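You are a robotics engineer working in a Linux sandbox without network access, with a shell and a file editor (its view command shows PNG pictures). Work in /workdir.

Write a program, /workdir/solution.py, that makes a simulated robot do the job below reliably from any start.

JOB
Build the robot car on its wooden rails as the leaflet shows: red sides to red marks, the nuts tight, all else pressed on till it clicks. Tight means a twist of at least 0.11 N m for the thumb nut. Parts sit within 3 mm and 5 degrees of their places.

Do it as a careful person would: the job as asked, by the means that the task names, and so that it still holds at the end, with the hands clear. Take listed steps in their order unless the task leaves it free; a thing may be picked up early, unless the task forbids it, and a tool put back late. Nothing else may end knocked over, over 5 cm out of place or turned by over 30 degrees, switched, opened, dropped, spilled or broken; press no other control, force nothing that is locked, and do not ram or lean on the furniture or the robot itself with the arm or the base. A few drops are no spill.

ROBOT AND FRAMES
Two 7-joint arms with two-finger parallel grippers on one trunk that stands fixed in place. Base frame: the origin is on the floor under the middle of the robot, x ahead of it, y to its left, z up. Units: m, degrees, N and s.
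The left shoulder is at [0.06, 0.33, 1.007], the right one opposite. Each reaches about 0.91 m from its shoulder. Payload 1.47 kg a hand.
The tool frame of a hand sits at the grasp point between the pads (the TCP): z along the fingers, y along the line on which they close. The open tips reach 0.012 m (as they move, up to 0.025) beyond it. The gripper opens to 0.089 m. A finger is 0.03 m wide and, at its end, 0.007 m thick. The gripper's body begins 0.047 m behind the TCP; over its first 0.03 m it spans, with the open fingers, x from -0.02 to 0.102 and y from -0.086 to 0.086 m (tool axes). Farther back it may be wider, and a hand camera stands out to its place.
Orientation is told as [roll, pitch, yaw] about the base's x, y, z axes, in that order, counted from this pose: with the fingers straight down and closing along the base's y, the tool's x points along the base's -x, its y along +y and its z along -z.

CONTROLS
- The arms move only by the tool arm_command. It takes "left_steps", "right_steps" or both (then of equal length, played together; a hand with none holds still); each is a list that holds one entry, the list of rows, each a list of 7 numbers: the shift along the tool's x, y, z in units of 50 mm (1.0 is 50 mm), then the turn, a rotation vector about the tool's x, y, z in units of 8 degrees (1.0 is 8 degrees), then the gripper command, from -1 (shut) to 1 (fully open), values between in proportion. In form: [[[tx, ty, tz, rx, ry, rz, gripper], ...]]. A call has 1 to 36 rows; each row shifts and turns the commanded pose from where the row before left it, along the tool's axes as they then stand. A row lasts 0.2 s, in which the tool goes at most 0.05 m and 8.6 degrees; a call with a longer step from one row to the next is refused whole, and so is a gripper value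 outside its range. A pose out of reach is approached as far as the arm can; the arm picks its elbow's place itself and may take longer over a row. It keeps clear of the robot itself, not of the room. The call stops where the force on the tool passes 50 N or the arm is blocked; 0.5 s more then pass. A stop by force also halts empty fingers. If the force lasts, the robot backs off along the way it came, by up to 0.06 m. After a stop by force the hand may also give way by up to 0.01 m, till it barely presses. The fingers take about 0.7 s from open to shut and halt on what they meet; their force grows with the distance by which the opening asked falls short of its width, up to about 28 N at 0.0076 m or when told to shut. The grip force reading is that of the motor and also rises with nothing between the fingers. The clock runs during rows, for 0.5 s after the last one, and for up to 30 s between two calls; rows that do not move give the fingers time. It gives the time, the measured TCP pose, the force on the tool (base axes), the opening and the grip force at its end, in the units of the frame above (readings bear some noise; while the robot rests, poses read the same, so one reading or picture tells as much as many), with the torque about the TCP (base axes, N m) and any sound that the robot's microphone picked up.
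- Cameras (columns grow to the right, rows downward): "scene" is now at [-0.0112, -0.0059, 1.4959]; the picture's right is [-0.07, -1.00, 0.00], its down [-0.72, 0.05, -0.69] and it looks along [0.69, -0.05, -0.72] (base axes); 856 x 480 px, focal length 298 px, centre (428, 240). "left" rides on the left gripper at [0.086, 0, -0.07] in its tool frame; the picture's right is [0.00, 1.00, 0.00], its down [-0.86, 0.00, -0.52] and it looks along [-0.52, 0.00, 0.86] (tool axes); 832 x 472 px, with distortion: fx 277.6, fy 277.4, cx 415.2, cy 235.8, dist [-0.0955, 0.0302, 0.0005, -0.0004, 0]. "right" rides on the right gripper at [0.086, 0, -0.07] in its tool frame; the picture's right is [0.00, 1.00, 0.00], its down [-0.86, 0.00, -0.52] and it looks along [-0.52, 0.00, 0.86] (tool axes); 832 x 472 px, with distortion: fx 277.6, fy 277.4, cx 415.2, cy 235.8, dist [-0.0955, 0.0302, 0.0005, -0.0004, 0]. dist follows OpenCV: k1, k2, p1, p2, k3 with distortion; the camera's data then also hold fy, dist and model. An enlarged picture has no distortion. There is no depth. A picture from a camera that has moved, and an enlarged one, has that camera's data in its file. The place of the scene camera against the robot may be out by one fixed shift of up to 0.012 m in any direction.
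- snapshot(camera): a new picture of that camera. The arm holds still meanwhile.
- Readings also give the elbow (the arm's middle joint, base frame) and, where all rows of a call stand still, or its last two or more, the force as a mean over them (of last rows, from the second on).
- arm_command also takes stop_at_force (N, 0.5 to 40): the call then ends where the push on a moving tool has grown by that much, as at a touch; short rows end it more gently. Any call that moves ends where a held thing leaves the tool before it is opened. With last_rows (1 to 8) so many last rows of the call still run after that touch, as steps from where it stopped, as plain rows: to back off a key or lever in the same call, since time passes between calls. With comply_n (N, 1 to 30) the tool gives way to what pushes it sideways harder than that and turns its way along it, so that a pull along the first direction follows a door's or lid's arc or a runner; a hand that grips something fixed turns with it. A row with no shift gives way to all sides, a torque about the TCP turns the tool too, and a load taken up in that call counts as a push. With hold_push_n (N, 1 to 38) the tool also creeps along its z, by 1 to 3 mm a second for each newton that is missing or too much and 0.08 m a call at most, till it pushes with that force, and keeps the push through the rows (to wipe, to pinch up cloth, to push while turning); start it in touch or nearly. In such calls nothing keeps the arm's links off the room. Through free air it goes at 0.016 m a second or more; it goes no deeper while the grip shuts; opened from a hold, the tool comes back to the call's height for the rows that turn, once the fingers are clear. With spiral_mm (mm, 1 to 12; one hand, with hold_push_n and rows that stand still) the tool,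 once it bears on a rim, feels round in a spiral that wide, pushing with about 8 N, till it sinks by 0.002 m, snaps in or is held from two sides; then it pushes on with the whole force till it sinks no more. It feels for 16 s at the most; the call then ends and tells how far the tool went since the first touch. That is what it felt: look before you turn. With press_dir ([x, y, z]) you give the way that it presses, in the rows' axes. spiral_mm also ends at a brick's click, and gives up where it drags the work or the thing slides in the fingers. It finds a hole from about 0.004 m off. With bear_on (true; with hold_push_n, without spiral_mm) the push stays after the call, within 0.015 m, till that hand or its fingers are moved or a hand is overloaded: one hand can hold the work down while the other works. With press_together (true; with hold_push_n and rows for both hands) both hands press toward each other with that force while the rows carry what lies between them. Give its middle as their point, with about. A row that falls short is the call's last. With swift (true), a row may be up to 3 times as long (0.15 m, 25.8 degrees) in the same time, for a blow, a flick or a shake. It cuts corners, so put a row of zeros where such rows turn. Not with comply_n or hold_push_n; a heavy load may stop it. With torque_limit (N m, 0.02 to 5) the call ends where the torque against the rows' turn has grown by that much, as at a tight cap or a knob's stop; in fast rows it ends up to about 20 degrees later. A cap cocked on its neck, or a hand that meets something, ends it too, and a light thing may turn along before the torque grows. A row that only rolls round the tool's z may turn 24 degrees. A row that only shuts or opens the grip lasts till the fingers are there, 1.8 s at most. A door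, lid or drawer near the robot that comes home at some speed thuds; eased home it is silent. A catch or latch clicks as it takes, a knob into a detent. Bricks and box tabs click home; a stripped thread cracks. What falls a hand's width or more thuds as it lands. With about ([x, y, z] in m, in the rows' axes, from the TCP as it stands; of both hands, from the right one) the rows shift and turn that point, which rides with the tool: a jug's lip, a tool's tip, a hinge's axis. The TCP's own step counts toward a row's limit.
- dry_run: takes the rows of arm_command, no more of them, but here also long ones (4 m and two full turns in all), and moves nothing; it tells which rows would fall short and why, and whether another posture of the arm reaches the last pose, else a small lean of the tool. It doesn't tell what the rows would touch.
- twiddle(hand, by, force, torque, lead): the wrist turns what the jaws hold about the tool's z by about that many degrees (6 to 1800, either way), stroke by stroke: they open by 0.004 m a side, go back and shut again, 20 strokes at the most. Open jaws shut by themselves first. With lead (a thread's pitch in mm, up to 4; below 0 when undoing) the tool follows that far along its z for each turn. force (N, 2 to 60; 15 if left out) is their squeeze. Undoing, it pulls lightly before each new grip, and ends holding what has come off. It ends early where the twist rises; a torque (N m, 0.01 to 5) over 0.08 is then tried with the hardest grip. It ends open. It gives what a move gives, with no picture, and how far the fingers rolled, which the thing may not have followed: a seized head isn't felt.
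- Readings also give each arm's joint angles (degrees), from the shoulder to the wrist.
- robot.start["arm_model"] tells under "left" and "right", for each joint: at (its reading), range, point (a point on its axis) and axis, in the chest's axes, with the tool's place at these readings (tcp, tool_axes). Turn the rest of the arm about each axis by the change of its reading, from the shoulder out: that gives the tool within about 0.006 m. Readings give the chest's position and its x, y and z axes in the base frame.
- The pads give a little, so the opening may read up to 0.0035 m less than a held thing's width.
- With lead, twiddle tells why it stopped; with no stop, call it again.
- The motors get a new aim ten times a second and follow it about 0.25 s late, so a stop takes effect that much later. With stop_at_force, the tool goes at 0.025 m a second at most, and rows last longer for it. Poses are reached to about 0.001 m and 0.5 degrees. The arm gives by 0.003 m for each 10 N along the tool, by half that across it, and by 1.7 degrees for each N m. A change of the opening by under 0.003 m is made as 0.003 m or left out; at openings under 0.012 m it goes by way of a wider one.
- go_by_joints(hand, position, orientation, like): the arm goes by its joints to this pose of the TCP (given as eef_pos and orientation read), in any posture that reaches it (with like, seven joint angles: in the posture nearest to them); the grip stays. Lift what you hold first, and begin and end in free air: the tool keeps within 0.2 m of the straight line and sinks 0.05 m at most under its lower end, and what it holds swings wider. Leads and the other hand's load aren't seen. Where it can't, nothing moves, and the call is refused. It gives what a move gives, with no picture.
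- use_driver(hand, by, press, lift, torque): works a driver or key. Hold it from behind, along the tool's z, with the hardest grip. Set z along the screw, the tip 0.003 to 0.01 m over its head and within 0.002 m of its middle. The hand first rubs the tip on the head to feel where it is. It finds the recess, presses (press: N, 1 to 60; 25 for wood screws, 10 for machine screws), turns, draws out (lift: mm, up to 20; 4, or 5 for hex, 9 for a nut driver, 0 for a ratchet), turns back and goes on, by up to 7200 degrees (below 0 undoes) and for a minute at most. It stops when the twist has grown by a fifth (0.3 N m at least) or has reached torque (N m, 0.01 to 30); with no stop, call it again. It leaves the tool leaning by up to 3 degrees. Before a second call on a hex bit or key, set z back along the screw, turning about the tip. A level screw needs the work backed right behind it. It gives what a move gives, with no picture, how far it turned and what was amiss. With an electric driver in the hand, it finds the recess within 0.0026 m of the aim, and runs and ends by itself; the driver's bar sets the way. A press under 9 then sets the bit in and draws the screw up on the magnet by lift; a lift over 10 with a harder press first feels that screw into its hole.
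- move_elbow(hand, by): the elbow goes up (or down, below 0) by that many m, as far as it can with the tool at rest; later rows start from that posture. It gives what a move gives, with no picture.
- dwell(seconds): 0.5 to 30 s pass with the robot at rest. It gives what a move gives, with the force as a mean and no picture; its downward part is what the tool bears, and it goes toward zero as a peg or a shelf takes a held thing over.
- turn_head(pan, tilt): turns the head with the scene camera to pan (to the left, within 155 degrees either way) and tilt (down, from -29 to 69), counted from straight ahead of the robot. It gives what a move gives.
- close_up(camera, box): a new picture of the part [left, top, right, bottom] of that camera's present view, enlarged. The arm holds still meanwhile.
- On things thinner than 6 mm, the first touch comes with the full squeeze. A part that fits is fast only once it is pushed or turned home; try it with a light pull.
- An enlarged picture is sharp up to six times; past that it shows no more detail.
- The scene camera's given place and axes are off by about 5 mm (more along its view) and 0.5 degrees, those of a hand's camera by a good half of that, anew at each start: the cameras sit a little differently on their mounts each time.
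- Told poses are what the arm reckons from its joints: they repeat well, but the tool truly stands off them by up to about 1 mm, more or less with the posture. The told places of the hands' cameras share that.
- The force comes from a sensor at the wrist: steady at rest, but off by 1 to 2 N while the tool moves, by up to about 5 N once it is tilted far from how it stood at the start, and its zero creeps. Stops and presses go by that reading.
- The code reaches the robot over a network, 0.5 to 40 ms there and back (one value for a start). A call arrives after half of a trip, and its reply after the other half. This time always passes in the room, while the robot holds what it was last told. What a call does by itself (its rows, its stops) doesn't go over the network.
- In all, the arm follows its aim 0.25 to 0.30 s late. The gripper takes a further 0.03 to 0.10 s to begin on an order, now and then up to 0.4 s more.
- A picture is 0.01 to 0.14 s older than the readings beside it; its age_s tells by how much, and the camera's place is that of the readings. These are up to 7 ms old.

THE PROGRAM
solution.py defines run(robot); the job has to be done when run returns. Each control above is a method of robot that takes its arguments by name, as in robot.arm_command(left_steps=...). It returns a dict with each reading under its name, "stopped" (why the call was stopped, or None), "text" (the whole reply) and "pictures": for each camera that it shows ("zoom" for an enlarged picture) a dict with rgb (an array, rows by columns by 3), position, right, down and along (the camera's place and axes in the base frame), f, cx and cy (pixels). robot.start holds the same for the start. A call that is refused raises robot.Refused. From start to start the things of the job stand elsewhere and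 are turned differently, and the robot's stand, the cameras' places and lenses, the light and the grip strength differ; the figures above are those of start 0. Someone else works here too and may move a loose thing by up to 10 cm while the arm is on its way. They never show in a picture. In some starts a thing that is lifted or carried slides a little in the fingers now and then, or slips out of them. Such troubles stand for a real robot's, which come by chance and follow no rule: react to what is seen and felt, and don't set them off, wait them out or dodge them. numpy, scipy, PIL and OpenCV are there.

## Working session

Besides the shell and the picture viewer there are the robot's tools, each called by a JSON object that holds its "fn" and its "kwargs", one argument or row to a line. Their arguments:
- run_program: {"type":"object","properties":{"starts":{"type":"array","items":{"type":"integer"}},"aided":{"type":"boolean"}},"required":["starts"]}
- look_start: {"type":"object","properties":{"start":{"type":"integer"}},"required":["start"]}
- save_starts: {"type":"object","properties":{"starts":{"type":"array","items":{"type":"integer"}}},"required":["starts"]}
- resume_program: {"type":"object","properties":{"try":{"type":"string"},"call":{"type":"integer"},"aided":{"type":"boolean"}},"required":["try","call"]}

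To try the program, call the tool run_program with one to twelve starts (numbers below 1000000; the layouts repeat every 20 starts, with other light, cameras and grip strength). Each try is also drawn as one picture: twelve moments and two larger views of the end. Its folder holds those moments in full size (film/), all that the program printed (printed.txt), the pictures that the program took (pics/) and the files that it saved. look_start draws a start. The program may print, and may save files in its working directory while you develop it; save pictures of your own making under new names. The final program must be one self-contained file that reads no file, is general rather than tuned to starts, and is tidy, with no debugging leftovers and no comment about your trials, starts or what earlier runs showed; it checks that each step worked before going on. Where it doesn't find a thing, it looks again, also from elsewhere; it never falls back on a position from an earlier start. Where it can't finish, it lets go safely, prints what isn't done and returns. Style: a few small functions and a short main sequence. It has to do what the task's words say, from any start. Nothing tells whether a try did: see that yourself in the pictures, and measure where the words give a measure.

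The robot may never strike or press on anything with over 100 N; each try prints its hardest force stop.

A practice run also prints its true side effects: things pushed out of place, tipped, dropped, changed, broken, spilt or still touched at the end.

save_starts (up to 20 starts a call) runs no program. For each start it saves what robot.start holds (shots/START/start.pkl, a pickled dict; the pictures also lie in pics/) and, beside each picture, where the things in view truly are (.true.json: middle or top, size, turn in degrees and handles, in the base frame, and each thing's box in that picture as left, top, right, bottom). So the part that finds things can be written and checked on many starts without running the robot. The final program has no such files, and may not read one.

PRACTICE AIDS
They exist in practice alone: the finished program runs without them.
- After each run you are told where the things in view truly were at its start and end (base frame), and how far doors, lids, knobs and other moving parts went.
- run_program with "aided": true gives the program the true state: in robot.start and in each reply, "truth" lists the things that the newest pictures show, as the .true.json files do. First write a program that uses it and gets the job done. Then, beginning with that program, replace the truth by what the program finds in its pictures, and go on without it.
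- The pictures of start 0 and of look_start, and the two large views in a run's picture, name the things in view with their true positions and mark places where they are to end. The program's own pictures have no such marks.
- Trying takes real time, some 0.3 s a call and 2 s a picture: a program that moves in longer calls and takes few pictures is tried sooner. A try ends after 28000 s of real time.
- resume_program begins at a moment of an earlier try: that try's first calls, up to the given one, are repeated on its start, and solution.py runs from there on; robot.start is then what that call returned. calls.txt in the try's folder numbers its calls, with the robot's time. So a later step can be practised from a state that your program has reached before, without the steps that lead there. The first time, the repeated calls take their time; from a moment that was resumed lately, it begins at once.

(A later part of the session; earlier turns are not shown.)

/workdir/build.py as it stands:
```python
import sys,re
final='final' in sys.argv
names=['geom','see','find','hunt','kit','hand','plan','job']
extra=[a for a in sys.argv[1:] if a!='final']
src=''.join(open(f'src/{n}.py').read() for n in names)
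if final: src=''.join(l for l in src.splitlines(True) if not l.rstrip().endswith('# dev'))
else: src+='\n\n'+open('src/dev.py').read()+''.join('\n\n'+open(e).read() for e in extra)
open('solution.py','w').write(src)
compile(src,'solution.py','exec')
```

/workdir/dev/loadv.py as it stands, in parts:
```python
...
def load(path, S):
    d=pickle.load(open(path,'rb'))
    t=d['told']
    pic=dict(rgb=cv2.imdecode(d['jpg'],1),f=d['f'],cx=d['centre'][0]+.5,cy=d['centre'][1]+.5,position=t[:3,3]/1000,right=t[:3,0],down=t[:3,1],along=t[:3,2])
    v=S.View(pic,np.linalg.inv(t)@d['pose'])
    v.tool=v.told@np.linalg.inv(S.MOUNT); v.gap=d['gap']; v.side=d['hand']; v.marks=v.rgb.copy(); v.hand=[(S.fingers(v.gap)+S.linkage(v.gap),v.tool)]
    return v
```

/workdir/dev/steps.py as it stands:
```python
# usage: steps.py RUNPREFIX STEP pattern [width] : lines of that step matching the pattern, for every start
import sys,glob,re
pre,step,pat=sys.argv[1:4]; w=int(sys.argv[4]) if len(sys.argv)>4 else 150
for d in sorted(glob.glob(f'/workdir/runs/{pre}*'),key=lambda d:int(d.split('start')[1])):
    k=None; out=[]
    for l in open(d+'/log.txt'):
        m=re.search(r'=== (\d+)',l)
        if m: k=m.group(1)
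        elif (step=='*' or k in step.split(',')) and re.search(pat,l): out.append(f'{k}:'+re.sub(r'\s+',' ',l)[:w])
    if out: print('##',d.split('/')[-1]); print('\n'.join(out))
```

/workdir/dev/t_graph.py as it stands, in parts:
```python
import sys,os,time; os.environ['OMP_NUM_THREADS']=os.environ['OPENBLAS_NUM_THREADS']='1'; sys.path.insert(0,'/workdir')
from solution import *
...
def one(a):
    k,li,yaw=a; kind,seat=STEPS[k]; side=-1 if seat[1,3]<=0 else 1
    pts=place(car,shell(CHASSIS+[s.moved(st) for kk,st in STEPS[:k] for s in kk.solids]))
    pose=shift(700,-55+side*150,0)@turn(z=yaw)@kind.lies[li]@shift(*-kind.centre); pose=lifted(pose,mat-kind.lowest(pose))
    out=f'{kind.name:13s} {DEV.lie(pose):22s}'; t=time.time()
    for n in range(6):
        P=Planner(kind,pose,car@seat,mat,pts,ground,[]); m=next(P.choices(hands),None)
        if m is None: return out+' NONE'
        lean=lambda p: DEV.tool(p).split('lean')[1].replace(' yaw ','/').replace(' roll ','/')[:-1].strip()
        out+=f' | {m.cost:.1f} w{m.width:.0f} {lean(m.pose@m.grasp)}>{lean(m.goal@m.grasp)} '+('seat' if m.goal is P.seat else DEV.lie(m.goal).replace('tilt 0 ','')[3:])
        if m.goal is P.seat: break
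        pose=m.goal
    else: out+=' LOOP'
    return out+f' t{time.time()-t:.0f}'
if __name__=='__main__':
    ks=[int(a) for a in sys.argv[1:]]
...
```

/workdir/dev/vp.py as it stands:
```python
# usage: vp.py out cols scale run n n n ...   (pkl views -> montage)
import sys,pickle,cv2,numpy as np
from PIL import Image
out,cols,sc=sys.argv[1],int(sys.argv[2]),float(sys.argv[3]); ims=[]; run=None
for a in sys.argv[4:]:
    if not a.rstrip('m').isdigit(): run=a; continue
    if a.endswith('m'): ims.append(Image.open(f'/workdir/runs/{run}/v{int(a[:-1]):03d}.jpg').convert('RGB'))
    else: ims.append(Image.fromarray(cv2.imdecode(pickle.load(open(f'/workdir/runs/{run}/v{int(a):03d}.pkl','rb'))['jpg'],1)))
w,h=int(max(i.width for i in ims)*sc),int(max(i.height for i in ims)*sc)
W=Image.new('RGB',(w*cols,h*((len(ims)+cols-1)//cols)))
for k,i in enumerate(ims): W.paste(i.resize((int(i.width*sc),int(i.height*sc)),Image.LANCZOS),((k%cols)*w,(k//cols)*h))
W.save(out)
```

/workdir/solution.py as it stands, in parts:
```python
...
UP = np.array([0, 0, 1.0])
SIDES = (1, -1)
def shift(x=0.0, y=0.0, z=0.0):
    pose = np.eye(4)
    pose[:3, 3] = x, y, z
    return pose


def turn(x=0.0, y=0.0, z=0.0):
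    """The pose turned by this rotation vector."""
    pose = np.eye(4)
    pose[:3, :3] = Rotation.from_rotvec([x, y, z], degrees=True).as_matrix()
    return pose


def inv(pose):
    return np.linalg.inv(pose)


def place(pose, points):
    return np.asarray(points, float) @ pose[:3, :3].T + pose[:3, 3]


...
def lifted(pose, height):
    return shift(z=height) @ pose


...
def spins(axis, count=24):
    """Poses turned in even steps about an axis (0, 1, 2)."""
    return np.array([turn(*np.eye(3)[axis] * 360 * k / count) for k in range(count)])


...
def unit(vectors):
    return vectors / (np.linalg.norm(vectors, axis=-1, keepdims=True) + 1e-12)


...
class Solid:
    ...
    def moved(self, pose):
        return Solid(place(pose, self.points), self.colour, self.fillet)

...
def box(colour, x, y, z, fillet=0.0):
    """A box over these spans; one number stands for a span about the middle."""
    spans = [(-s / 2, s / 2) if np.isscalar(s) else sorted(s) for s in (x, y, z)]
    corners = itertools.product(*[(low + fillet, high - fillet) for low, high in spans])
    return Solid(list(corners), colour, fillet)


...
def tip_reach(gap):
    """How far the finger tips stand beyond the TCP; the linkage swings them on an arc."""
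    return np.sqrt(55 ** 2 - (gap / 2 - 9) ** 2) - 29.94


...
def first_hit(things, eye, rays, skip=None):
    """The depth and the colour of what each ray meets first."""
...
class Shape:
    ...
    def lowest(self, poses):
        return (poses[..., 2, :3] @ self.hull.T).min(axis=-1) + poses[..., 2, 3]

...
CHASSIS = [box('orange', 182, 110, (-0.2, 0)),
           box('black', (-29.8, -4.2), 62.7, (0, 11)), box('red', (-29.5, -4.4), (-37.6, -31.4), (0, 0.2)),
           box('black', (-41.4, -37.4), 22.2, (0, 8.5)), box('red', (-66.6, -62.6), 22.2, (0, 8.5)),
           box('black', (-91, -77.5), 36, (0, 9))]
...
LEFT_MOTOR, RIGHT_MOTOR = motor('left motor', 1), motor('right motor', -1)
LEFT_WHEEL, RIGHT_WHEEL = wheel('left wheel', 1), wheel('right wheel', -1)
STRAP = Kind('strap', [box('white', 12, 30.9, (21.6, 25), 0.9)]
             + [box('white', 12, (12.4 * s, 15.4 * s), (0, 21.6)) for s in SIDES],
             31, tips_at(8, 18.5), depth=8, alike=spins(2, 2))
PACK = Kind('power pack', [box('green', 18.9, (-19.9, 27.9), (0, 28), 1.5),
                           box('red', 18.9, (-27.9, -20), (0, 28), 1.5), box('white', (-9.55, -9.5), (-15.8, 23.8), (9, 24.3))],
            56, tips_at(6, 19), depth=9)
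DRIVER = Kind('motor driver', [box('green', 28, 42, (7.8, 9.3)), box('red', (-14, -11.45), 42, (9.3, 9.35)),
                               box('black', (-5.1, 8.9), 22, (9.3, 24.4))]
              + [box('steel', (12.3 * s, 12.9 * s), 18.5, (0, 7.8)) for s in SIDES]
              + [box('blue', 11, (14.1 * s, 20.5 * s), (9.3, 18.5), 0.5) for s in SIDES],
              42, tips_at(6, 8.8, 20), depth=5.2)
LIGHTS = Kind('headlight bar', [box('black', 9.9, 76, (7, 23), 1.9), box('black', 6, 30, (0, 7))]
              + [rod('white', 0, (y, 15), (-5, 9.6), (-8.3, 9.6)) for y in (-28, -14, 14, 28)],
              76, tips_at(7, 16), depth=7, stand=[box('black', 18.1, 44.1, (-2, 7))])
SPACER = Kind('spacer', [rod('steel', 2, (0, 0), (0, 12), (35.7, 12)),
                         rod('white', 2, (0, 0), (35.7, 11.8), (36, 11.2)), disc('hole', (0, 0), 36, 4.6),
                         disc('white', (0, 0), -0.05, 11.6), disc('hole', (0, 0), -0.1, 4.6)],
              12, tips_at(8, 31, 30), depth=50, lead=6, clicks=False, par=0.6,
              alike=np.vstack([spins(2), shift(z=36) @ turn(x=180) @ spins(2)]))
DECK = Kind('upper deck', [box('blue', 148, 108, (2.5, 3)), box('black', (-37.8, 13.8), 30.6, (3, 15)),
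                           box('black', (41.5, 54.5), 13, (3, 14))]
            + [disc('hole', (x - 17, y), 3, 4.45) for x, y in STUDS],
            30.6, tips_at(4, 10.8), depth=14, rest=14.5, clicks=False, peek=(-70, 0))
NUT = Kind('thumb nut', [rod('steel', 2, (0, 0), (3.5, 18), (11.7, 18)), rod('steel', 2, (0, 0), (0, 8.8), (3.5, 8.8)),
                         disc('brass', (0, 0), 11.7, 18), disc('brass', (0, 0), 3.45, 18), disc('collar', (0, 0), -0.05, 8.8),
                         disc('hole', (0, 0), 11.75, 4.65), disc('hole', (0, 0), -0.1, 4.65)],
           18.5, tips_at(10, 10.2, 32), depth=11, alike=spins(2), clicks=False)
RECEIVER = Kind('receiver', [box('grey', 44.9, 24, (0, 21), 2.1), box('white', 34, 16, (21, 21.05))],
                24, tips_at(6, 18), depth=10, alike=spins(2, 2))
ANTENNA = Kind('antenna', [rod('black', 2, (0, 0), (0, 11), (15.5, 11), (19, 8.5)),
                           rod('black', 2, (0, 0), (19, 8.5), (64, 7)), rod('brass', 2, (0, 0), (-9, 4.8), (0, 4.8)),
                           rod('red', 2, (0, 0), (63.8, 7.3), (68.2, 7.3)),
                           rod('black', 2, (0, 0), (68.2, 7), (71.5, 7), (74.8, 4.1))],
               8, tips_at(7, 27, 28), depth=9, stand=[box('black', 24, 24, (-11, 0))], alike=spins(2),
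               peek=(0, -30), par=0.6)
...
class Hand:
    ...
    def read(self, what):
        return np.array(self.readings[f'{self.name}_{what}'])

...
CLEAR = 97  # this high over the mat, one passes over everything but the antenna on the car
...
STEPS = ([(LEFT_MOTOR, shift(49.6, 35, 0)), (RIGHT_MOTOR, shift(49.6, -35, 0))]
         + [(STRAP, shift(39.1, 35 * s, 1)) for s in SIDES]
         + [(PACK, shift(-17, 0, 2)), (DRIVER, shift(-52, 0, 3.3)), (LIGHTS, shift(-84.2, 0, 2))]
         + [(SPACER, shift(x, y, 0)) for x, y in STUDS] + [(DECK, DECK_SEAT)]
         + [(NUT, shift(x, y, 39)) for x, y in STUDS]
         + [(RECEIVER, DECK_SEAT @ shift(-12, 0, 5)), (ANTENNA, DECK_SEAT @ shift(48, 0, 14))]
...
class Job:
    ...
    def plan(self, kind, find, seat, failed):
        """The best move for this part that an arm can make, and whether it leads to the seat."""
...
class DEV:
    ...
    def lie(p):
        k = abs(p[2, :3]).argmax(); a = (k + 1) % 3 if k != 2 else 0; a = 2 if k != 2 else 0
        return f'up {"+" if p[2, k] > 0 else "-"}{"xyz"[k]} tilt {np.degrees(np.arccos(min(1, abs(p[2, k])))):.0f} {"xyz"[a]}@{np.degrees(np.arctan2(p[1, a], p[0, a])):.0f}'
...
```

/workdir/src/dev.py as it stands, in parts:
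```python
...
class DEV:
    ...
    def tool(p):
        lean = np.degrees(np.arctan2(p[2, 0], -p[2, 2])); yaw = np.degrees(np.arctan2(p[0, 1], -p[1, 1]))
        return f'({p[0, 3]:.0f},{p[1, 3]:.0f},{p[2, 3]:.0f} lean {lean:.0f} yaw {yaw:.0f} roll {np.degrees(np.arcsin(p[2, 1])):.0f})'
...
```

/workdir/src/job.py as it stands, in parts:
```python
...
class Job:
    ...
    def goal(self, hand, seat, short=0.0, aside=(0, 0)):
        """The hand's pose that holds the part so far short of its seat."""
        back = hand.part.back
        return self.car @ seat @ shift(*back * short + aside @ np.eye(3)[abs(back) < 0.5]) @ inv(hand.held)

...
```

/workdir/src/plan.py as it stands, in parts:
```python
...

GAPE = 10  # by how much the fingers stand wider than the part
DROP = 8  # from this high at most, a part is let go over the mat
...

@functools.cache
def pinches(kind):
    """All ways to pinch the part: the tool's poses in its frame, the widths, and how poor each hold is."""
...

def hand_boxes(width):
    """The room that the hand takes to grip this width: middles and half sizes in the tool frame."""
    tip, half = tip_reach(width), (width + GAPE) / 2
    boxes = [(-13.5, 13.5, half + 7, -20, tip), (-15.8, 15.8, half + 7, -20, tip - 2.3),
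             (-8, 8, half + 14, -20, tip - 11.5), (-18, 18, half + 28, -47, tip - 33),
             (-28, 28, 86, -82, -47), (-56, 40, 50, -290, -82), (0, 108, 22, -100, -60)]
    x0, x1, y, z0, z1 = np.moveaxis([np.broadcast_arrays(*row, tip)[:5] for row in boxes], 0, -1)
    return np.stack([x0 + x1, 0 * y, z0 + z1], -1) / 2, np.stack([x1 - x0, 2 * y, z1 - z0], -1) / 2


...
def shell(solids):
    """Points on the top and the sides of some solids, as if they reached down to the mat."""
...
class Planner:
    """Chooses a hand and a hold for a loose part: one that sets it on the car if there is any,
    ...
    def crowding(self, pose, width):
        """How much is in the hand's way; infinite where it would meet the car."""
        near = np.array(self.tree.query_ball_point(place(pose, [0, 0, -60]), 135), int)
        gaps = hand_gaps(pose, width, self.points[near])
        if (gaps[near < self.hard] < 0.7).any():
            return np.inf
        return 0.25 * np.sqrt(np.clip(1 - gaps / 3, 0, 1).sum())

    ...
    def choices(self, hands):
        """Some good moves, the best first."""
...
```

View /tmp/a.png

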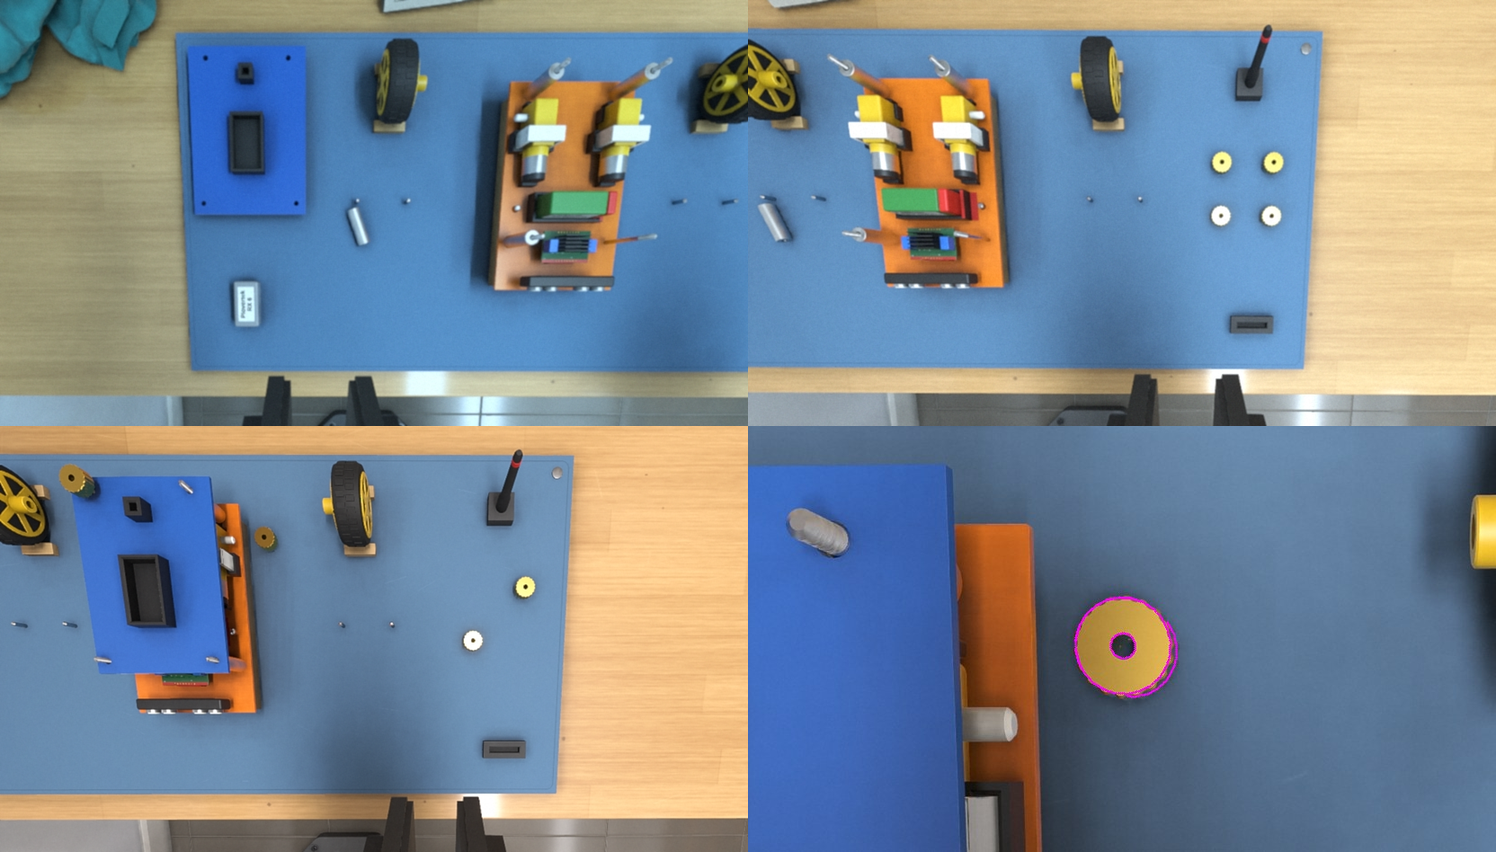

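```bash
cd /workdir; grep -h "===" runs/031_start43/log.txt | awk '{printf "%s:%s/%s ", $3,$1,$7}'; echo; python3 dev/steps.py 031_start42 13 ' look|dry' 150 | head; python3 dev/steps.py 031_start40 14 ' look|find|inspect|TROUB' 150 | head -8; python3 dev/steps.py 031_start43 0 ' look|find|inspect|TROUB' 150 | head -8; python3 -c "import mujoco" ; python3 -c "import numba"; python3 -c "import pybullet"; which gcc cc; python3 dev/vp.py /tmp/a.png 2 0.9 031_start42 159m 172m 030_start20 121 133
```

```text
0:[28]/35 1:[146]/221 2:[186]/265 3:[231]/313 4:[274]/363 5:[318]/424 6:[363]/473 7:[410]/533 8:[455]/592 9:[497]/646 10:[540]/699 11:[583]/754 12:[624]/801 13:[674]/894 14:[719]/960 15:[763]/1022 16:[808]/1098 17:[853]/1168 18:[899]/1228 19:[959]/1350 
## 031_start42
13:[604] look 109 [ 0.03 -0.11 0.04] 0.98 
13:[774] look 134 [-0.15 0.41 0.39] 0.87 
13:[933] look 159 [0. 0. 0.] 0.0 
13:[1012] look 172 [0. 0. 0.] 0.0 
## 031_start40
14:[645] find thumb nut 112 17 0.95[ 748. -370. 757.] 0.94[ 698. -370. 757.] 0.51[624. 241. 758.] 0.42[803. 107. 756.] 
14:[653] inspect 114 [0.82, 0.8, 0.72] [ 747.99 -369.76 756.81] up +z tilt 0 x@-73 0.82 
14:[660] look 116 [0. 0. 0.] 0.0 
14:[660] TROUBLE thumb nut the thumb nut has moved 
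14:[663] find thumb nut 119 17 0.94[ 698. -369. 758.] 0.91[ 752. -290. 756.] 0.46[799. 94. 758.] 0.42[628. 244. 757.] 
14:[678] inspect 121 [0.81, 0.79, 0.72] [ 698.16 -369.99 757.13] up +z tilt 0 x@-95 0.81 
14:[685] look 123 [-0.06 0.55 0.1 ] 1.0 
## 031_start43
0:[33] find left motor 8 2 0.75[606. 84. 762.] 0.57[ 606. -188. 761.] 
0:[40] inspect 10 [0.78, 0.8, 0.7] [607.18 83.8 762.5 ] up +z tilt 0 x@-0 0.81 
0:[49] look 12 [ 0.01 0.99 -0.01] 0.04 
0:[49] TROUBLE left motor the left motor has moved 
0:[51] find left motor 15 2 0.73[690. 40. 763.] 0.57[ 606. -187. 762.] 
0:[60] inspect 17 [0.81, 0.79, 0.72] [690.48 39.85 761.99] up +z tilt 0 x@9 0.81 
0:[85] look 19 [0.15 0.01 0.35] 0.99 Traceback (most recent call last):
  File "<string>", line 1, in <module>
    import numba
ModuleNotFoundError: No module named 'numba'
Traceback (most recent call last):
  File "<string>", line 1, in <module>
    import pybullet
ModuleNotFoundError: No module named 'pybullet'
which: no gcc in (/usr/local/sbin:/usr/local/bin:/usr/sbin:/usr/bin:/sbin:/bin)
which: no cc in (/usr/local/sbin:/usr/local/bin:/usr/sbin:/usr/bin:/sbin:/bin)
Traceback (most recent call last):
  File "/workdir/dev/vp.py", line 7, in <module>
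    if a.endswith('m'): ims.append(Image.open(f'/workdir/runs/{run}/v{int(a[:-1]):03d}.jpg').convert('RGB'))
                                   ~~~~~~~~~~^^^^^^^^^^^^^^^^^^^^^^^^^^^^^^^^^^^^^^^^^^^^^^^
FileNotFoundError: [Errno 2] No such file or directory: '/workdir/runs/031_start42/v159.jpg'
```

View /tmp/a.png

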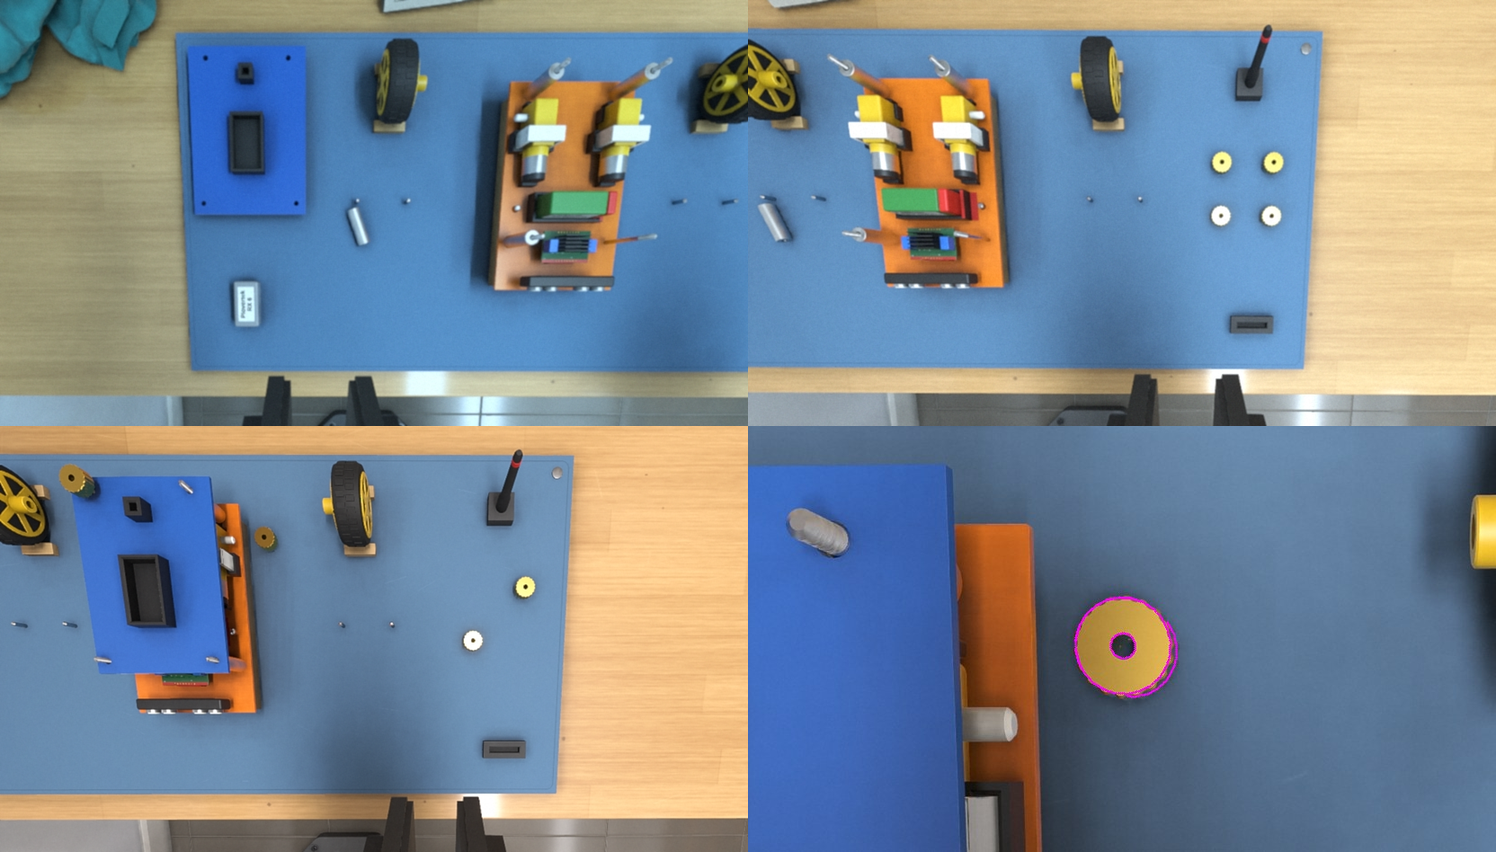

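```bash
cd /workdir; python3 dev/vp.py /tmp/b.png 3 0.6 031_start42 159 172 030_start20 121 133 129 031_start41 110
```

```text
(no output)
```

View /tmp/b.png

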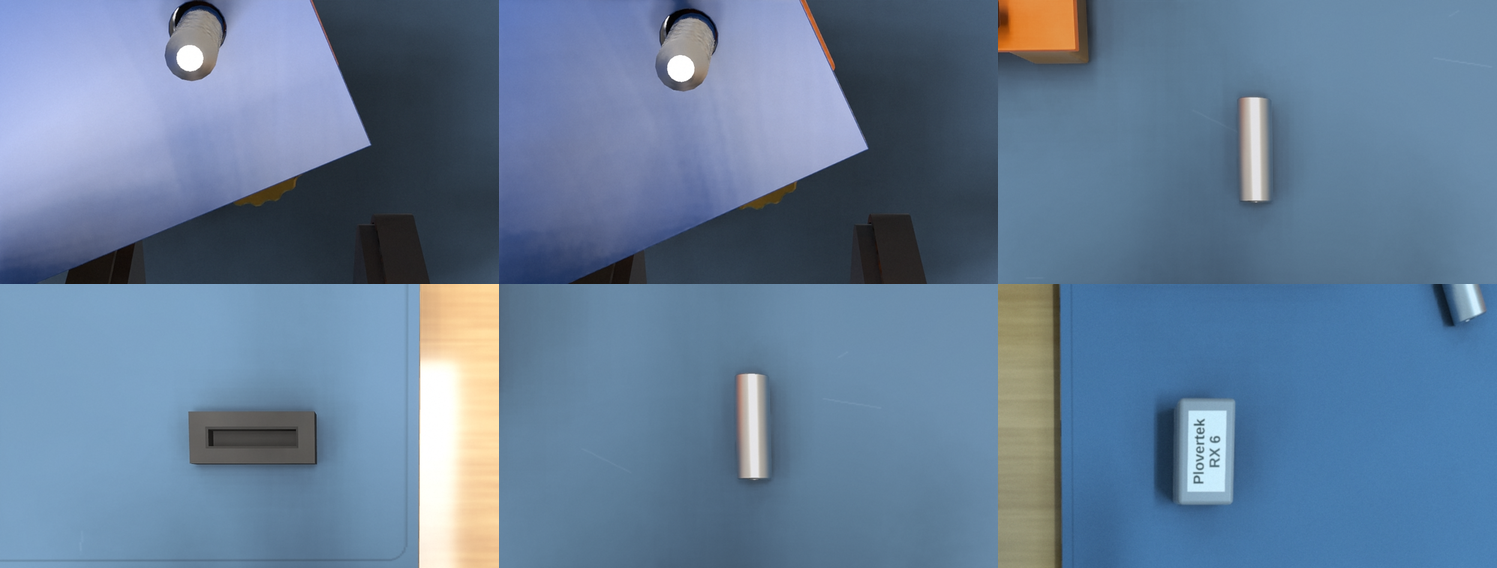

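```bash
cd /workdir; cat > dev/drops.py <<'E'
# own physics model (from my measured solids) -> landing poses for offline planner tests
import sys,os,pickle; os.environ['OMP_NUM_THREADS']=os.environ['OPENBLAS_NUM_THREADS']='1'; sys.path.insert(0,'/workdir')
import mujoco
from solution import *
car=shift(716.5,-55,784); mat=751
XY=[(606,85),(606,-195),(587,150),(587,-260),(652,-270),(652,160),(586,-355),(712,130),(712,-240),(712,80),(712,-190),(774,235),(747,-320),(747,-370),(697,-320),(697,-370),(611,240),(818,-345),(807,100),(807,-210)]
def laid(k):
    kind=STEPS[k][0]; p=shift(*XY[k],0)@shift(*-kind.centre); p=lifted(p,mat+kind.rest-kind.laid_out.lowest(p)); return p
def hullpts(s):
    if not s.fillet: return s.points
    return np.vstack([s.points+s.fillet*w for w in (*np.eye(3),*-np.eye(3))])
def thick(s): return np.ptp(s.points,axis=0).min()+2*s.fillet>.15
def scene(k):
    st=[box('orange',182,110,(-3,0)).moved(car)]+[s.moved(car) for s in CHASSIS[1:] if thick(s)]
    st+=[box('wood',170,(30*s,48*s),(-33,-3)).moved(car) for s in SIDES]
    st+=[s.moved(car@seat) for kk,seat in STEPS[:k] for s in kk.solids if thick(s)]
    loose=[s.moved(laid(j)) for j in range(k+1,20) for s in STEPS[j][0].laid_out.solids if thick(s)]
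    for j in range(k+1):
        kk=STEPS[j][0]; loose+=[s.moved(laid(j)) for s in kk.laid_out.solids[len(kk.solids):]]
    return st,loose
def model(k):
    st,loose=scene(k); kind=STEPS[k][0]; own=[s for s in kind.solids if thick(s)]
    ms=''.join(f'<mesh name="m{i}" vertex="{" ".join("%.6f"%v for v in (hullpts(s)/1000).ravel())}"/>' for i,s in enumerate(st+loose+own))
    n=len(st+loose)
    return mujoco.MjModel.from_xml_string(f'''<mujoco><option timestep="0.0005"><flag multiccd="enable"/></option><default><geom condim="6" friction="0.7 0.002 0.0001" solref="0.003 1" density="2000"/></default><asset>{ms}</asset><worldbody><geom type="plane" size="3 3 1" pos="0 0 {mat/1000}"/>
    {"".join(f'<geom type="mesh" mesh="m{i}"/>' for i in range(n))}<body><freejoint/>{"".join(f'<geom type="mesh" mesh="m{i}"/>' for i in range(n,n+len(own)))}</body></worldbody></mujoco>''')
def drop(m,k,rng):
    kind,seat=STEPS[k]; a=laid(k); b=car@seat@shift(*kind.back*(kind.depth+3)); bp=shift(*kind.peek,0)@b
    H=lambda p: lifted(p,max(mat+CLEAR-kind.lowest(p),8))
    u=rng.random(); v=np.zeros(3); mix=lambda p,q,t: shift(*(q-p)[:3,3]*t)@p
    if u<.2: p=mix(lifted(a,10),H(a),rng.random()); v=UP*.08; ph='lift'
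    elif u<.55: p=mix(H(a),H(bp),rng.random()); v=unit((H(bp)-H(a))[:3,3])*.12; ph='carry'
    elif u<.8: p=H(bp); ph='hover'
    else: p=mix(H(b),b,rng.random()); ph='down'
    p=shift(*rng.normal(0,1,2),0)@p@turn(*rng.normal(0,1.5,3))
    d=mujoco.MjData(m); d.qpos[:3]=p[:3,3]/1000; d.qpos[3:]=np.roll(Rotation.from_matrix(p[:3,:3]).as_quat(),1); d.qvel[:3]=v; d.qvel[3:]=rng.normal(0,.7,3)
    mujoco.mj_step(m,d,4000)
    q=shift(*d.qpos[:3]*1000); q[:3,:3]=Rotation.from_quat(np.roll(d.qpos[3:],-1)).as_matrix()
    return dict(k=k,phase=ph,pose=q,speed=np.linalg.norm(d.qvel[:3]))
if __name__=='__main__':
    rng=np.random.default_rng(0); out=[]
    for k in range(20):
        m=model(k); R=[drop(m,k,rng) for _ in range(12)]; out+=R; kind=STEPS[k][0]
        print(k,kind.name,' '.join(f"{r['phase'][0]}{tuple(int(x) for x in place(inv(car)@r['pose'],kind.centre))}{DEV.lie(r['pose'])[3:5]}{DEV.lie(r['pose']).split()[3]}".replace(' ','') for r in R),flush=True)
    pickle.dump(out,open('/workdir/dev/drops.pkl','wb'))
E
time python3 dev/drops.py
```

```text
0 left motor h(36,40,11)+z0 d(36,40,10)+z39 c(-89,125,-21)+z0 h(36,39,11)+z0 d(36,37,17)+z40 l(-109,137,-21)+z0 c(-92,122,-21)+z0 c(-78,112,-21)+z0 h(36,40,11)+z0 h(36,37,17)+z45 d(36,41,12)+z26 l(-113,139,-21)+z0
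1 right motor d(33,-41,11)+z37 l(-110,-141,-21)+z0 d(36,-37,17)+z27 c(15,-48,17)+z40 d(36,-37,17)+z38 d(36,-40,10)+z39 d(36,-37,16)+z25 h(35,-47,13)+y4 h(36,-40,11)+z0 d(36,-40,11)+z0 d(35,-37,17)+z23 h(36,-41,11)+z38
2 strap d(35,33,21)+z0 d(25,34,20)+x31 l(-125,207,-20)+z0 l(-148,204,-27)+x0 c(65,34,15)-x25 h(42,37,21)+z0 l(-152,198,-27)+x0 c(29,97,-27)-x0 l(-150,204,-27)+x0 c(-61,137,-20)+z0 c(1,96,-27)-x0 c(39,-9,19)+y43
3 strap c(18,-108,-20)-z0 l(-149,-207,-27)+x0 c(-128,-185,-27)+x0 h(50,-34,21)-x37 c(-52,-126,-20)+z0 l(-130,-202,-20)+z0 h(37,-35,21)+z0 h(51,-32,21)-x37 c(25,-68,-27)-x0 c(-92,-110,-20)-z0 l(-108,-204,-27)-x0 c(12,-114,-20)-z0
4 power pack c(-49,-139,-19)+z0 h(-18,0,25)+z0 d(9,0,23)-x36 d(-16,-1,25)+z0 h(1,0,23)-x16 h(0,0,23)-x15 c(-53,-153,-19)+z0 h(-15,0,25)+z0 d(-52,0,14)-z0 c(-31,-162,-23)-x0 c(-57,-132,-19)-z0 l(-64,-213,-19)+z0
5 motor driver d(-52,-1,20)+z0 l(-64,215,-20)+z0 l(-63,215,-20)+z0 c(-53,0,20)+z0 l(-64,213,-20)+z0 c(-57,97,-20)+z0 d(-53,28,21)-y22 d(-52,0,20)+z0 c(-61,146,-20)+z0 l(-65,216,-20)+z0 d(-48,24,20)-y3 d(-46,-4,13)+z7
6 headlight bar h(-132,3,-26)-x0 h(-73,2,17)-x17 h(-137,-13,-26)-x0 d(-73,-3,17)-x17 h(-74,-1,17)-x16 d(-83,0,20)+z0 l(-131,-298,-12)+z0 c(-139,-164,-21)-z0 c(-125,8,-26)-x0 h(-73,1,17)-x19 d(-72,0,17)-x20 l(-166,-289,-21)-z0
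7 spacer h(140,34,-27)+x7 d(138,-7,-27)+x21 h(138,23,-27)-y23 h(91,68,-27)-y7 d(108,88,-27)-x38 c(139,36,-27)+x7 l(9,204,-27)-y37 h(131,-1,-27)+x36 h(68,-13,5)+y22 l(-16,204,-27)-y37 h(104,28,-27)-x23 l(14,169,-27)-x23
8 spacer c(54,-93,-27)+y7 l(-3,-183,-14)+z1 h(83,-139,-27)-y9 l(14,-201,-27)-x37 l(-30,-186,-27)+x7 c(51,-106,-27)+y23 l(-4,-185,-15)+z0 d(93,-1,-27)+y23 c(36,-115,-15)+z0 c(34,-73,-27)+y7 d(56,-39,29)+x11 c(22,-113,-27)+x7
9 spacer l(-20,114,-27)+y7 d(-71,26,9)-y28 h(-31,172,-27)-y37 l(-5,134,-15)+z0 d(-134,125,-27)-x6 c(-63,79,-27)-x7 d(-66,81,-27)-y39 d(-145,197,-27)-x25 c(3,73,-27)+x7 c(-53,85,-27)-y37 d(-26,42,5)-x37 c(-50,94,-27)+x23
10 spacer c(-62,-96,-27)+x23 c(-39,-60,-15)+z0 l(-5,-135,-15)+z0 h(-60,-37,17)+z0 h(-92,-92,-27)-y37 c(-3,-80,-27)-y7 c(-31,-104,-27)+x37 h(-65,-113,-27)-y7 l(21,-136,-27)-x7 d(-9,-67,-14)-z23 d(13,-92,-27)-y37 d(-71,-24,9)+y38
11 upper deck h(-61,0,49)+z32 l(59,290,-26)+z0 c(-26,73,16)-y31 l(58,291,-26)+z0 c(35,236,-26)+z0 d(19,0,56)+z0 c(-21,89,12)-y40 d(15,0,56)+z0 h(-60,0,49)+z32 c(-60,3,49)+z32 d(19,-1,56)+z0 h(-59,-1,49)+z32
12 thumb nut h(151,21,-24)+x7 l(32,-266,-27)+z0 l(41,-264,-24)-x8 d(77,46,47)-y22 l(43,-240,-27)-z0 c(36,-231,-27)+z0 c(76,24,47)+y23 l(30,-265,-27)+z0 c(79,23,44)+z0 l(37,-255,-24)-y37 c(48,-149,-27)+z0 d(72,41,47)+x23
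13 thumb nut c(54,-203,-27)-z0 l(28,-315,-27)+z0 h(169,65,-24)+y17 d(66,-35,47)+x23 h(179,20,-24)-x12 h(139,-5,-24)+y39 d(174,-20,-24)+x10 c(31,-292,-27)-z0 h(84,-46,47)+y22 c(43,-258,-27)-z0 c(71,-39,47)+x8 d(80,-28,47)-y8
14 thumb nut d(-23,35,44)-z0 l(-9,-270,-24)-x8 h(-43,36,47)+y22 c(-43,21,44)+z0 c(-30,-165,-27)+z0 l(-21,-294,-27)-z0 d(-54,32,8)+y22 l(-13,-256,-24)-y37 h(-54,38,47)+x37 c(-28,-158,-27)+z0 l(-17,-254,-24)-y8 h(-40,38,47)-x38
15 thumb nut c(-34,-284,-24)+x22 c(-24,-252,-27)+z0 h(-52,-95,-27)+z0 c(-12,-235,-27)-z0 c(38,-59,-24)-x36 c(-36,-209,-24)+y22 l(-18,-315,-27)+z0 d(-39,-38,47)-x37 d(-39,-39,47)-x38 l(-18,-313,-27)+z0 c(-45,-75,-27)+z0 h(-45,-35,47)-y8
16 receiver d(2,0,61)+z0 c(-24,66,-22)+z0 c(-93,262,-22)+z0 h(5,0,61)+z0 l(-106,294,-22)+z0 c(-74,213,-22)+z0 d(7,0,61)+z0 c(-20,64,-22)+z0 c(-68,198,-22)+z0 h(3,0,61)+z0 c(-71,178,-21)+y0 l(-105,294,-22)+z0
17 antenna c(73,-66,7)+z16 c(47,-172,-28)+x23 c(74,-13,43)-y8 h(138,-83,-28)-y23 h(155,-46,-28)-x23 l(99,-289,19)+z0 c(52,-176,-28)+x8 h(134,-19,-28)-x8 c(8,-141,-28)-x8 d(65,0,91)+z0 h(38,-123,-28)-x23 c(115,-127,-7)-y35
18 left wheel d(57,77,-2)+z11 h(-64,90,-1)-x39 c(82,136,-2)+z4 c(57,72,-5)+z28 d(55,141,-14)-y0 h(130,86,-1)-x40 d(79,82,-1)+z38 h(-13,83,-1)+x45 c(64,79,-11)+y38 c(57,167,-14)-y0 h(60,141,-14)-y0 l(91,158,-1)+z2
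19 right wheel d(58,-138,-14)+y0 c(56,-74,-5)+z41 h(57,-76,-2)+z4 c(34,-95,-13)+y0 c(52,-81,-1)+z23 h(65,-132,-14)+y0 c(39,-130,-1)+x5 l(86,-158,-1)+z1 c(86,-88,-13)-y0 l(99,-216,-14)+y0 d(55,-75,-2)+z4 c(31,-133,-14)+y0
real	0m31.402s
user	0m19.230s
sys	0m0.199s
```

```bash
cd /workdir; python3 - <<'E'
s=open('src/plan.py').read()
def sub(old,new):
    global s
    assert s.count(old)==1,old
    s=s.replace(old,new)
a=s.index('@functools.cache\ndef pinches'); b=s.index('def hand_boxes')
s=s[:a]+'''def footholds(flat, out, cell):
    """Where the finger tips may stand over a part that is given as cells, each with how far its two
    faces stand out: for a small, a middling and a large patch of touch, no deeper than is needed."""
    for x in np.arange(flat[:, 0].min() - 11, flat[:, 0].max() + 12, 2 * cell):
        across, depths = abs(flat[:, 0] - x), np.arange(flat[:, 1].min(), flat[:, 1].min() + 62, cell)
        near, ahead = across < 17.5, flat[across < 17.5, 1] - depths[:, None]
        faces = np.where(ahead < 1.5, out[:, None, near], -99).max(axis=2, initial=-99)
        touch = (across[near] < 14) & (ahead < -2) & (ahead > -36) & (out[:, None, near] > faces[..., None] - 0.7).all(axis=0)
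        area, width = touch.sum(axis=1) * cell ** 2, faces.sum(axis=0)
        grade = np.digitize(area, (10, 30, 70, 160, 330))
        for k in np.flatnonzero((np.diff(grade, prepend=0) > 0) & (width < 80)):
            tips = x, (faces[0, k] - faces[1, k]) / 2, depths[k]
            yield tips, width[k], area[k], flat[near][touch[k]].mean(axis=0)


@functools.cache
def pinches(kind):
    """Ways to pinch the part from all round: the tool's poses in its frame, the widths, and how poor each hold is."""
    radius, cell = np.linalg.norm(kind.size) / 2, max(1.2, kind.size.max() / 60)
    span = np.arange(-radius, radius, cell)
    grid, holds = np.array([(x, 0, z) for x in span for z in span]), []
    for frame in shift(*kind.centre) @ np.array([turn(), turn(z=90), turn(x=90)]):
        out = np.array([5000 - first_hit([(kind.solids, np.eye(4))], eye, unit(place(frame, grid) - eye))[0]
                        for eye in place(frame, [(0, 5000, 0), (0, -5000, 0)])])
        hit = np.isfinite(out).all(axis=0)
        for hand in frame @ spins(1, 48):
            flat, weight = (place(inv(hand), points)[..., ::2] for points in (place(frame, grid[hit]), kind.weight))
            for tips, width, area, touch in footholds(flat, out[:, hit], cell):
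                pose = hand @ shift(*tips - UP * tip_reach(width))
                cost = 0.8 * np.exp(-area / 40) + np.linalg.norm(touch - weight) / 60
                holds += [(pose, width, cost), (pose * [-1, -1, 1, 1], width, cost)]
    return [np.array(values) for values in zip(*holds)]


'''+s[b:]
sub("GAPE = 10 ","GAPE = 6 ")
sub("np.clip(1 - gaps / 3, 0, 1)","np.clip(1 - gaps / 4, 0, 1)")
open('src/plan.py','w').write(s)
E
python3 build.py; python3 - <<'E'
import time
from solution import *
for k in LIGHTS,ANTENNA,STRAP,PACK,DRIVER,SPACER,NUT,DECK,RECEIVER,LEFT_WHEEL,LEFT_MOTOR:
    t=time.time(); p=pinches(k); print(k.name,len(p[0]),round(time.time()-t,1),dict(collections.Counter(p[1].round().astype(int).tolist()).most_common(6)))
E
```

```text
headlight bar 22696 5.3 {13: 7164, 23: 5122, 16: 4876, 76: 3906, 10: 1068, 6: 420}
antenna 12400 2.3 {11: 5688, 7: 3356, 8: 3088, 4: 208, 9: 60}
strap 16374 2.4 {12: 6698, 31: 6156, 25: 3334, 3: 186}
power pack 33184 7.6 {19: 13112, 28: 11896, 56: 8176}
motor driver 11350 4.8 {42: 3676, 28: 2698, 14: 1694, 11: 1182, 1: 620, 41: 424}
spacer 15422 2.5 {12: 11672, 36: 3750}
thumb nut 7306 1.6 {18: 4868, 12: 2438}
upper deck 21966 3.3 {0: 9472, 31: 3416, -1: 3388, 12: 1948, 13: 1322, 11: 972}
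receiver 29688 6.8 {21: 11088, 24: 10536, 45: 8064}
left wheel 28218 16.2 {26: 13082, 62: 10470, 38: 3778, 12: 888}
left motor 26542 7.9 {19: 9958, 22: 9476, 63: 5536, 29: 1122, 5: 450}
```

```bash
cd /workdir; sed -i 's/(np.diff(grade, prepend=0) > 0) \& (width < 80))/(np.diff(grade, prepend=0) > 0) \& (width > 4.5) \& (width < 80))/' src/plan.py; python3 build.py; cat > dev/t_drops.py <<'E'
import sys,os,time,pickle; sys.path.insert(0,'/workdir/dev')
from drops import *
from multiprocessing import Pool
class H:
    def __init__(s,side): s.side=side; s.name='left' if side>0 else 'right'; s.shoulder=np.array([60,330*side,1007])
hands=[H(1),H(-1)]
@functools.cache
def world(k):
    hard=place(car,shell(CHASSIS+[s.moved(st) for kk,st in STEPS[:k] for s in kk.solids]))
    g=np.array([(x,y,mat) for x in range(516,880,4) for y in range(-495,390,4)],float); eye=np.array([700,-55,90000.])
    top=90000-first_hit([(scene(k)[1],np.eye(4))],eye,unit(g-eye))[0]-mat
    soft=np.vstack([g[top>h-4]+h*UP for h in (5,14,23,33,47,61)]+[g[~((g[:,0]>545)&(g[:,0]<850)&(g[:,1]>-410)&(g[:,1]<300))]+5*UP])
    return hard,soft
D=pickle.load(open('/workdir/dev/drops.pkl','rb'))
lean=lambda p: DEV.tool(p).split('lean')[1].replace(' yaw ','/').replace(' roll ','/')[:-1].strip()
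def one(i):
    r=D[i]; k=r['k']; kind,seat=STEPS[k]; t=time.time()
    P=Planner(kind,r['pose'],car@seat,mat,*world(k),[]); m=next(P.choices(hands),None)
    out=f"{i:3d} {k:2d} {kind.name:12s} {r['phase']:5s} {place(inv(car)@r['pose'],kind.centre).round()} {DEV.lie(r['pose'])[3:]:20s}"
    if m is None: return i,np.inf,out+f' NONE t{time.time()-t:.0f}'
    cr=P.crowding(m.pose@m.grasp,m.width)
    return i,cr,out+f' {m.cost:.1f} crowd {cr:.1f} {m.hand.name[0]} w{m.width:.0f} {lean(m.pose@m.grasp)}>{lean(m.goal@m.grasp)} '+('seat' if m.goal is P.seat else DEV.lie(m.goal)[3:5])+f' t{time.time()-t:.0f}'
if __name__=='__main__':
    idx=[int(a) for a in sys.argv[1:]] or [i for i in range(len(D)) if i%12<8]
    with Pool(2) as P_: R=P_.map(one,idx,chunksize=8)
    for i,cr,l in R:
        if cr>1.6 or len(R)<30: print(l)
    print(len(R),'none',sum(c==np.inf for _,c,_ in R),'crowded',sum(1.6<c<np.inf for _,c,_ in R))
    open('/tmp/t_drops.txt','w').write('\n'.join(l for _,_,l in R))
E
time python3 dev/t_drops.py
```

```text
 28  2 strap        carry [66. 35. 16.] -x tilt 25 z@12      8.5 crowd 2.8 l w25 73/-78/23>-7/-30/0 -y t6
 84  7 spacer       hover [141.  34. -27.] +x tilt 7 z@102      NONE t6
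 85  7 spacer       down  [138.  -7. -27.] +x tilt 21 z@-79     NONE t3
 86  7 spacer       hover [138.  23. -27.] -y tilt 23 z@-97     NONE t3
 87  7 spacer       hover [ 92.  68. -27.] -y tilt 7 z@6        NONE t3
 89  7 spacer       carry [140.  37. -27.] +x tilt 7 z@173      NONE t5
 91  7 spacer       hover [131.  -1. -27.] +x tilt 36 z@31      NONE t3
 98  8 spacer       hover [  84. -140.  -27.] -y tilt 9 z@-160     5.5 crowd 2.6 r w12 60/20/9>-30/-30/0 +z t4
103  8 spacer       down  [ 93.  -2. -27.] +y tilt 23 z@24      NONE t4
144 12 thumb nut    hover [151.  22. -24.] +x tilt 7 z@19       NONE t6
158 13 thumb nut    hover [170.  66. -24.] +y tilt 17 z@149     NONE t4
160 13 thumb nut    hover [179.  21. -24.] -x tilt 12 z@131     NONE t3
161 13 thumb nut    hover [140.  -5. -24.] +y tilt 39 z@138     NONE t3
162 13 thumb nut    down  [174. -21. -24.] +x tilt 10 z@109     NONE t3
174 14 thumb nut    down  [-55.  32.   9.] +y tilt 22 z@-140    NONE t19
184 15 thumb nut    carry [ 38. -60. -24.] -x tilt 36 z@90      NONE t8
206 17 antenna      carry [ 74. -14.  44.] -y tilt 8 z@69       NONE t5
207 17 antenna      hover [138. -84. -28.] -y tilt 23 z@138     NONE t3
208 17 antenna      hover [155. -46. -28.] -x tilt 23 z@140     NONE t3
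211 17 antenna      hover [134. -20. -28.] -x tilt 8 z@112      NONE t3
160 none 18 crowded 2
real	5m11.630s
user	8m56.637s
sys	0m16.274s
```

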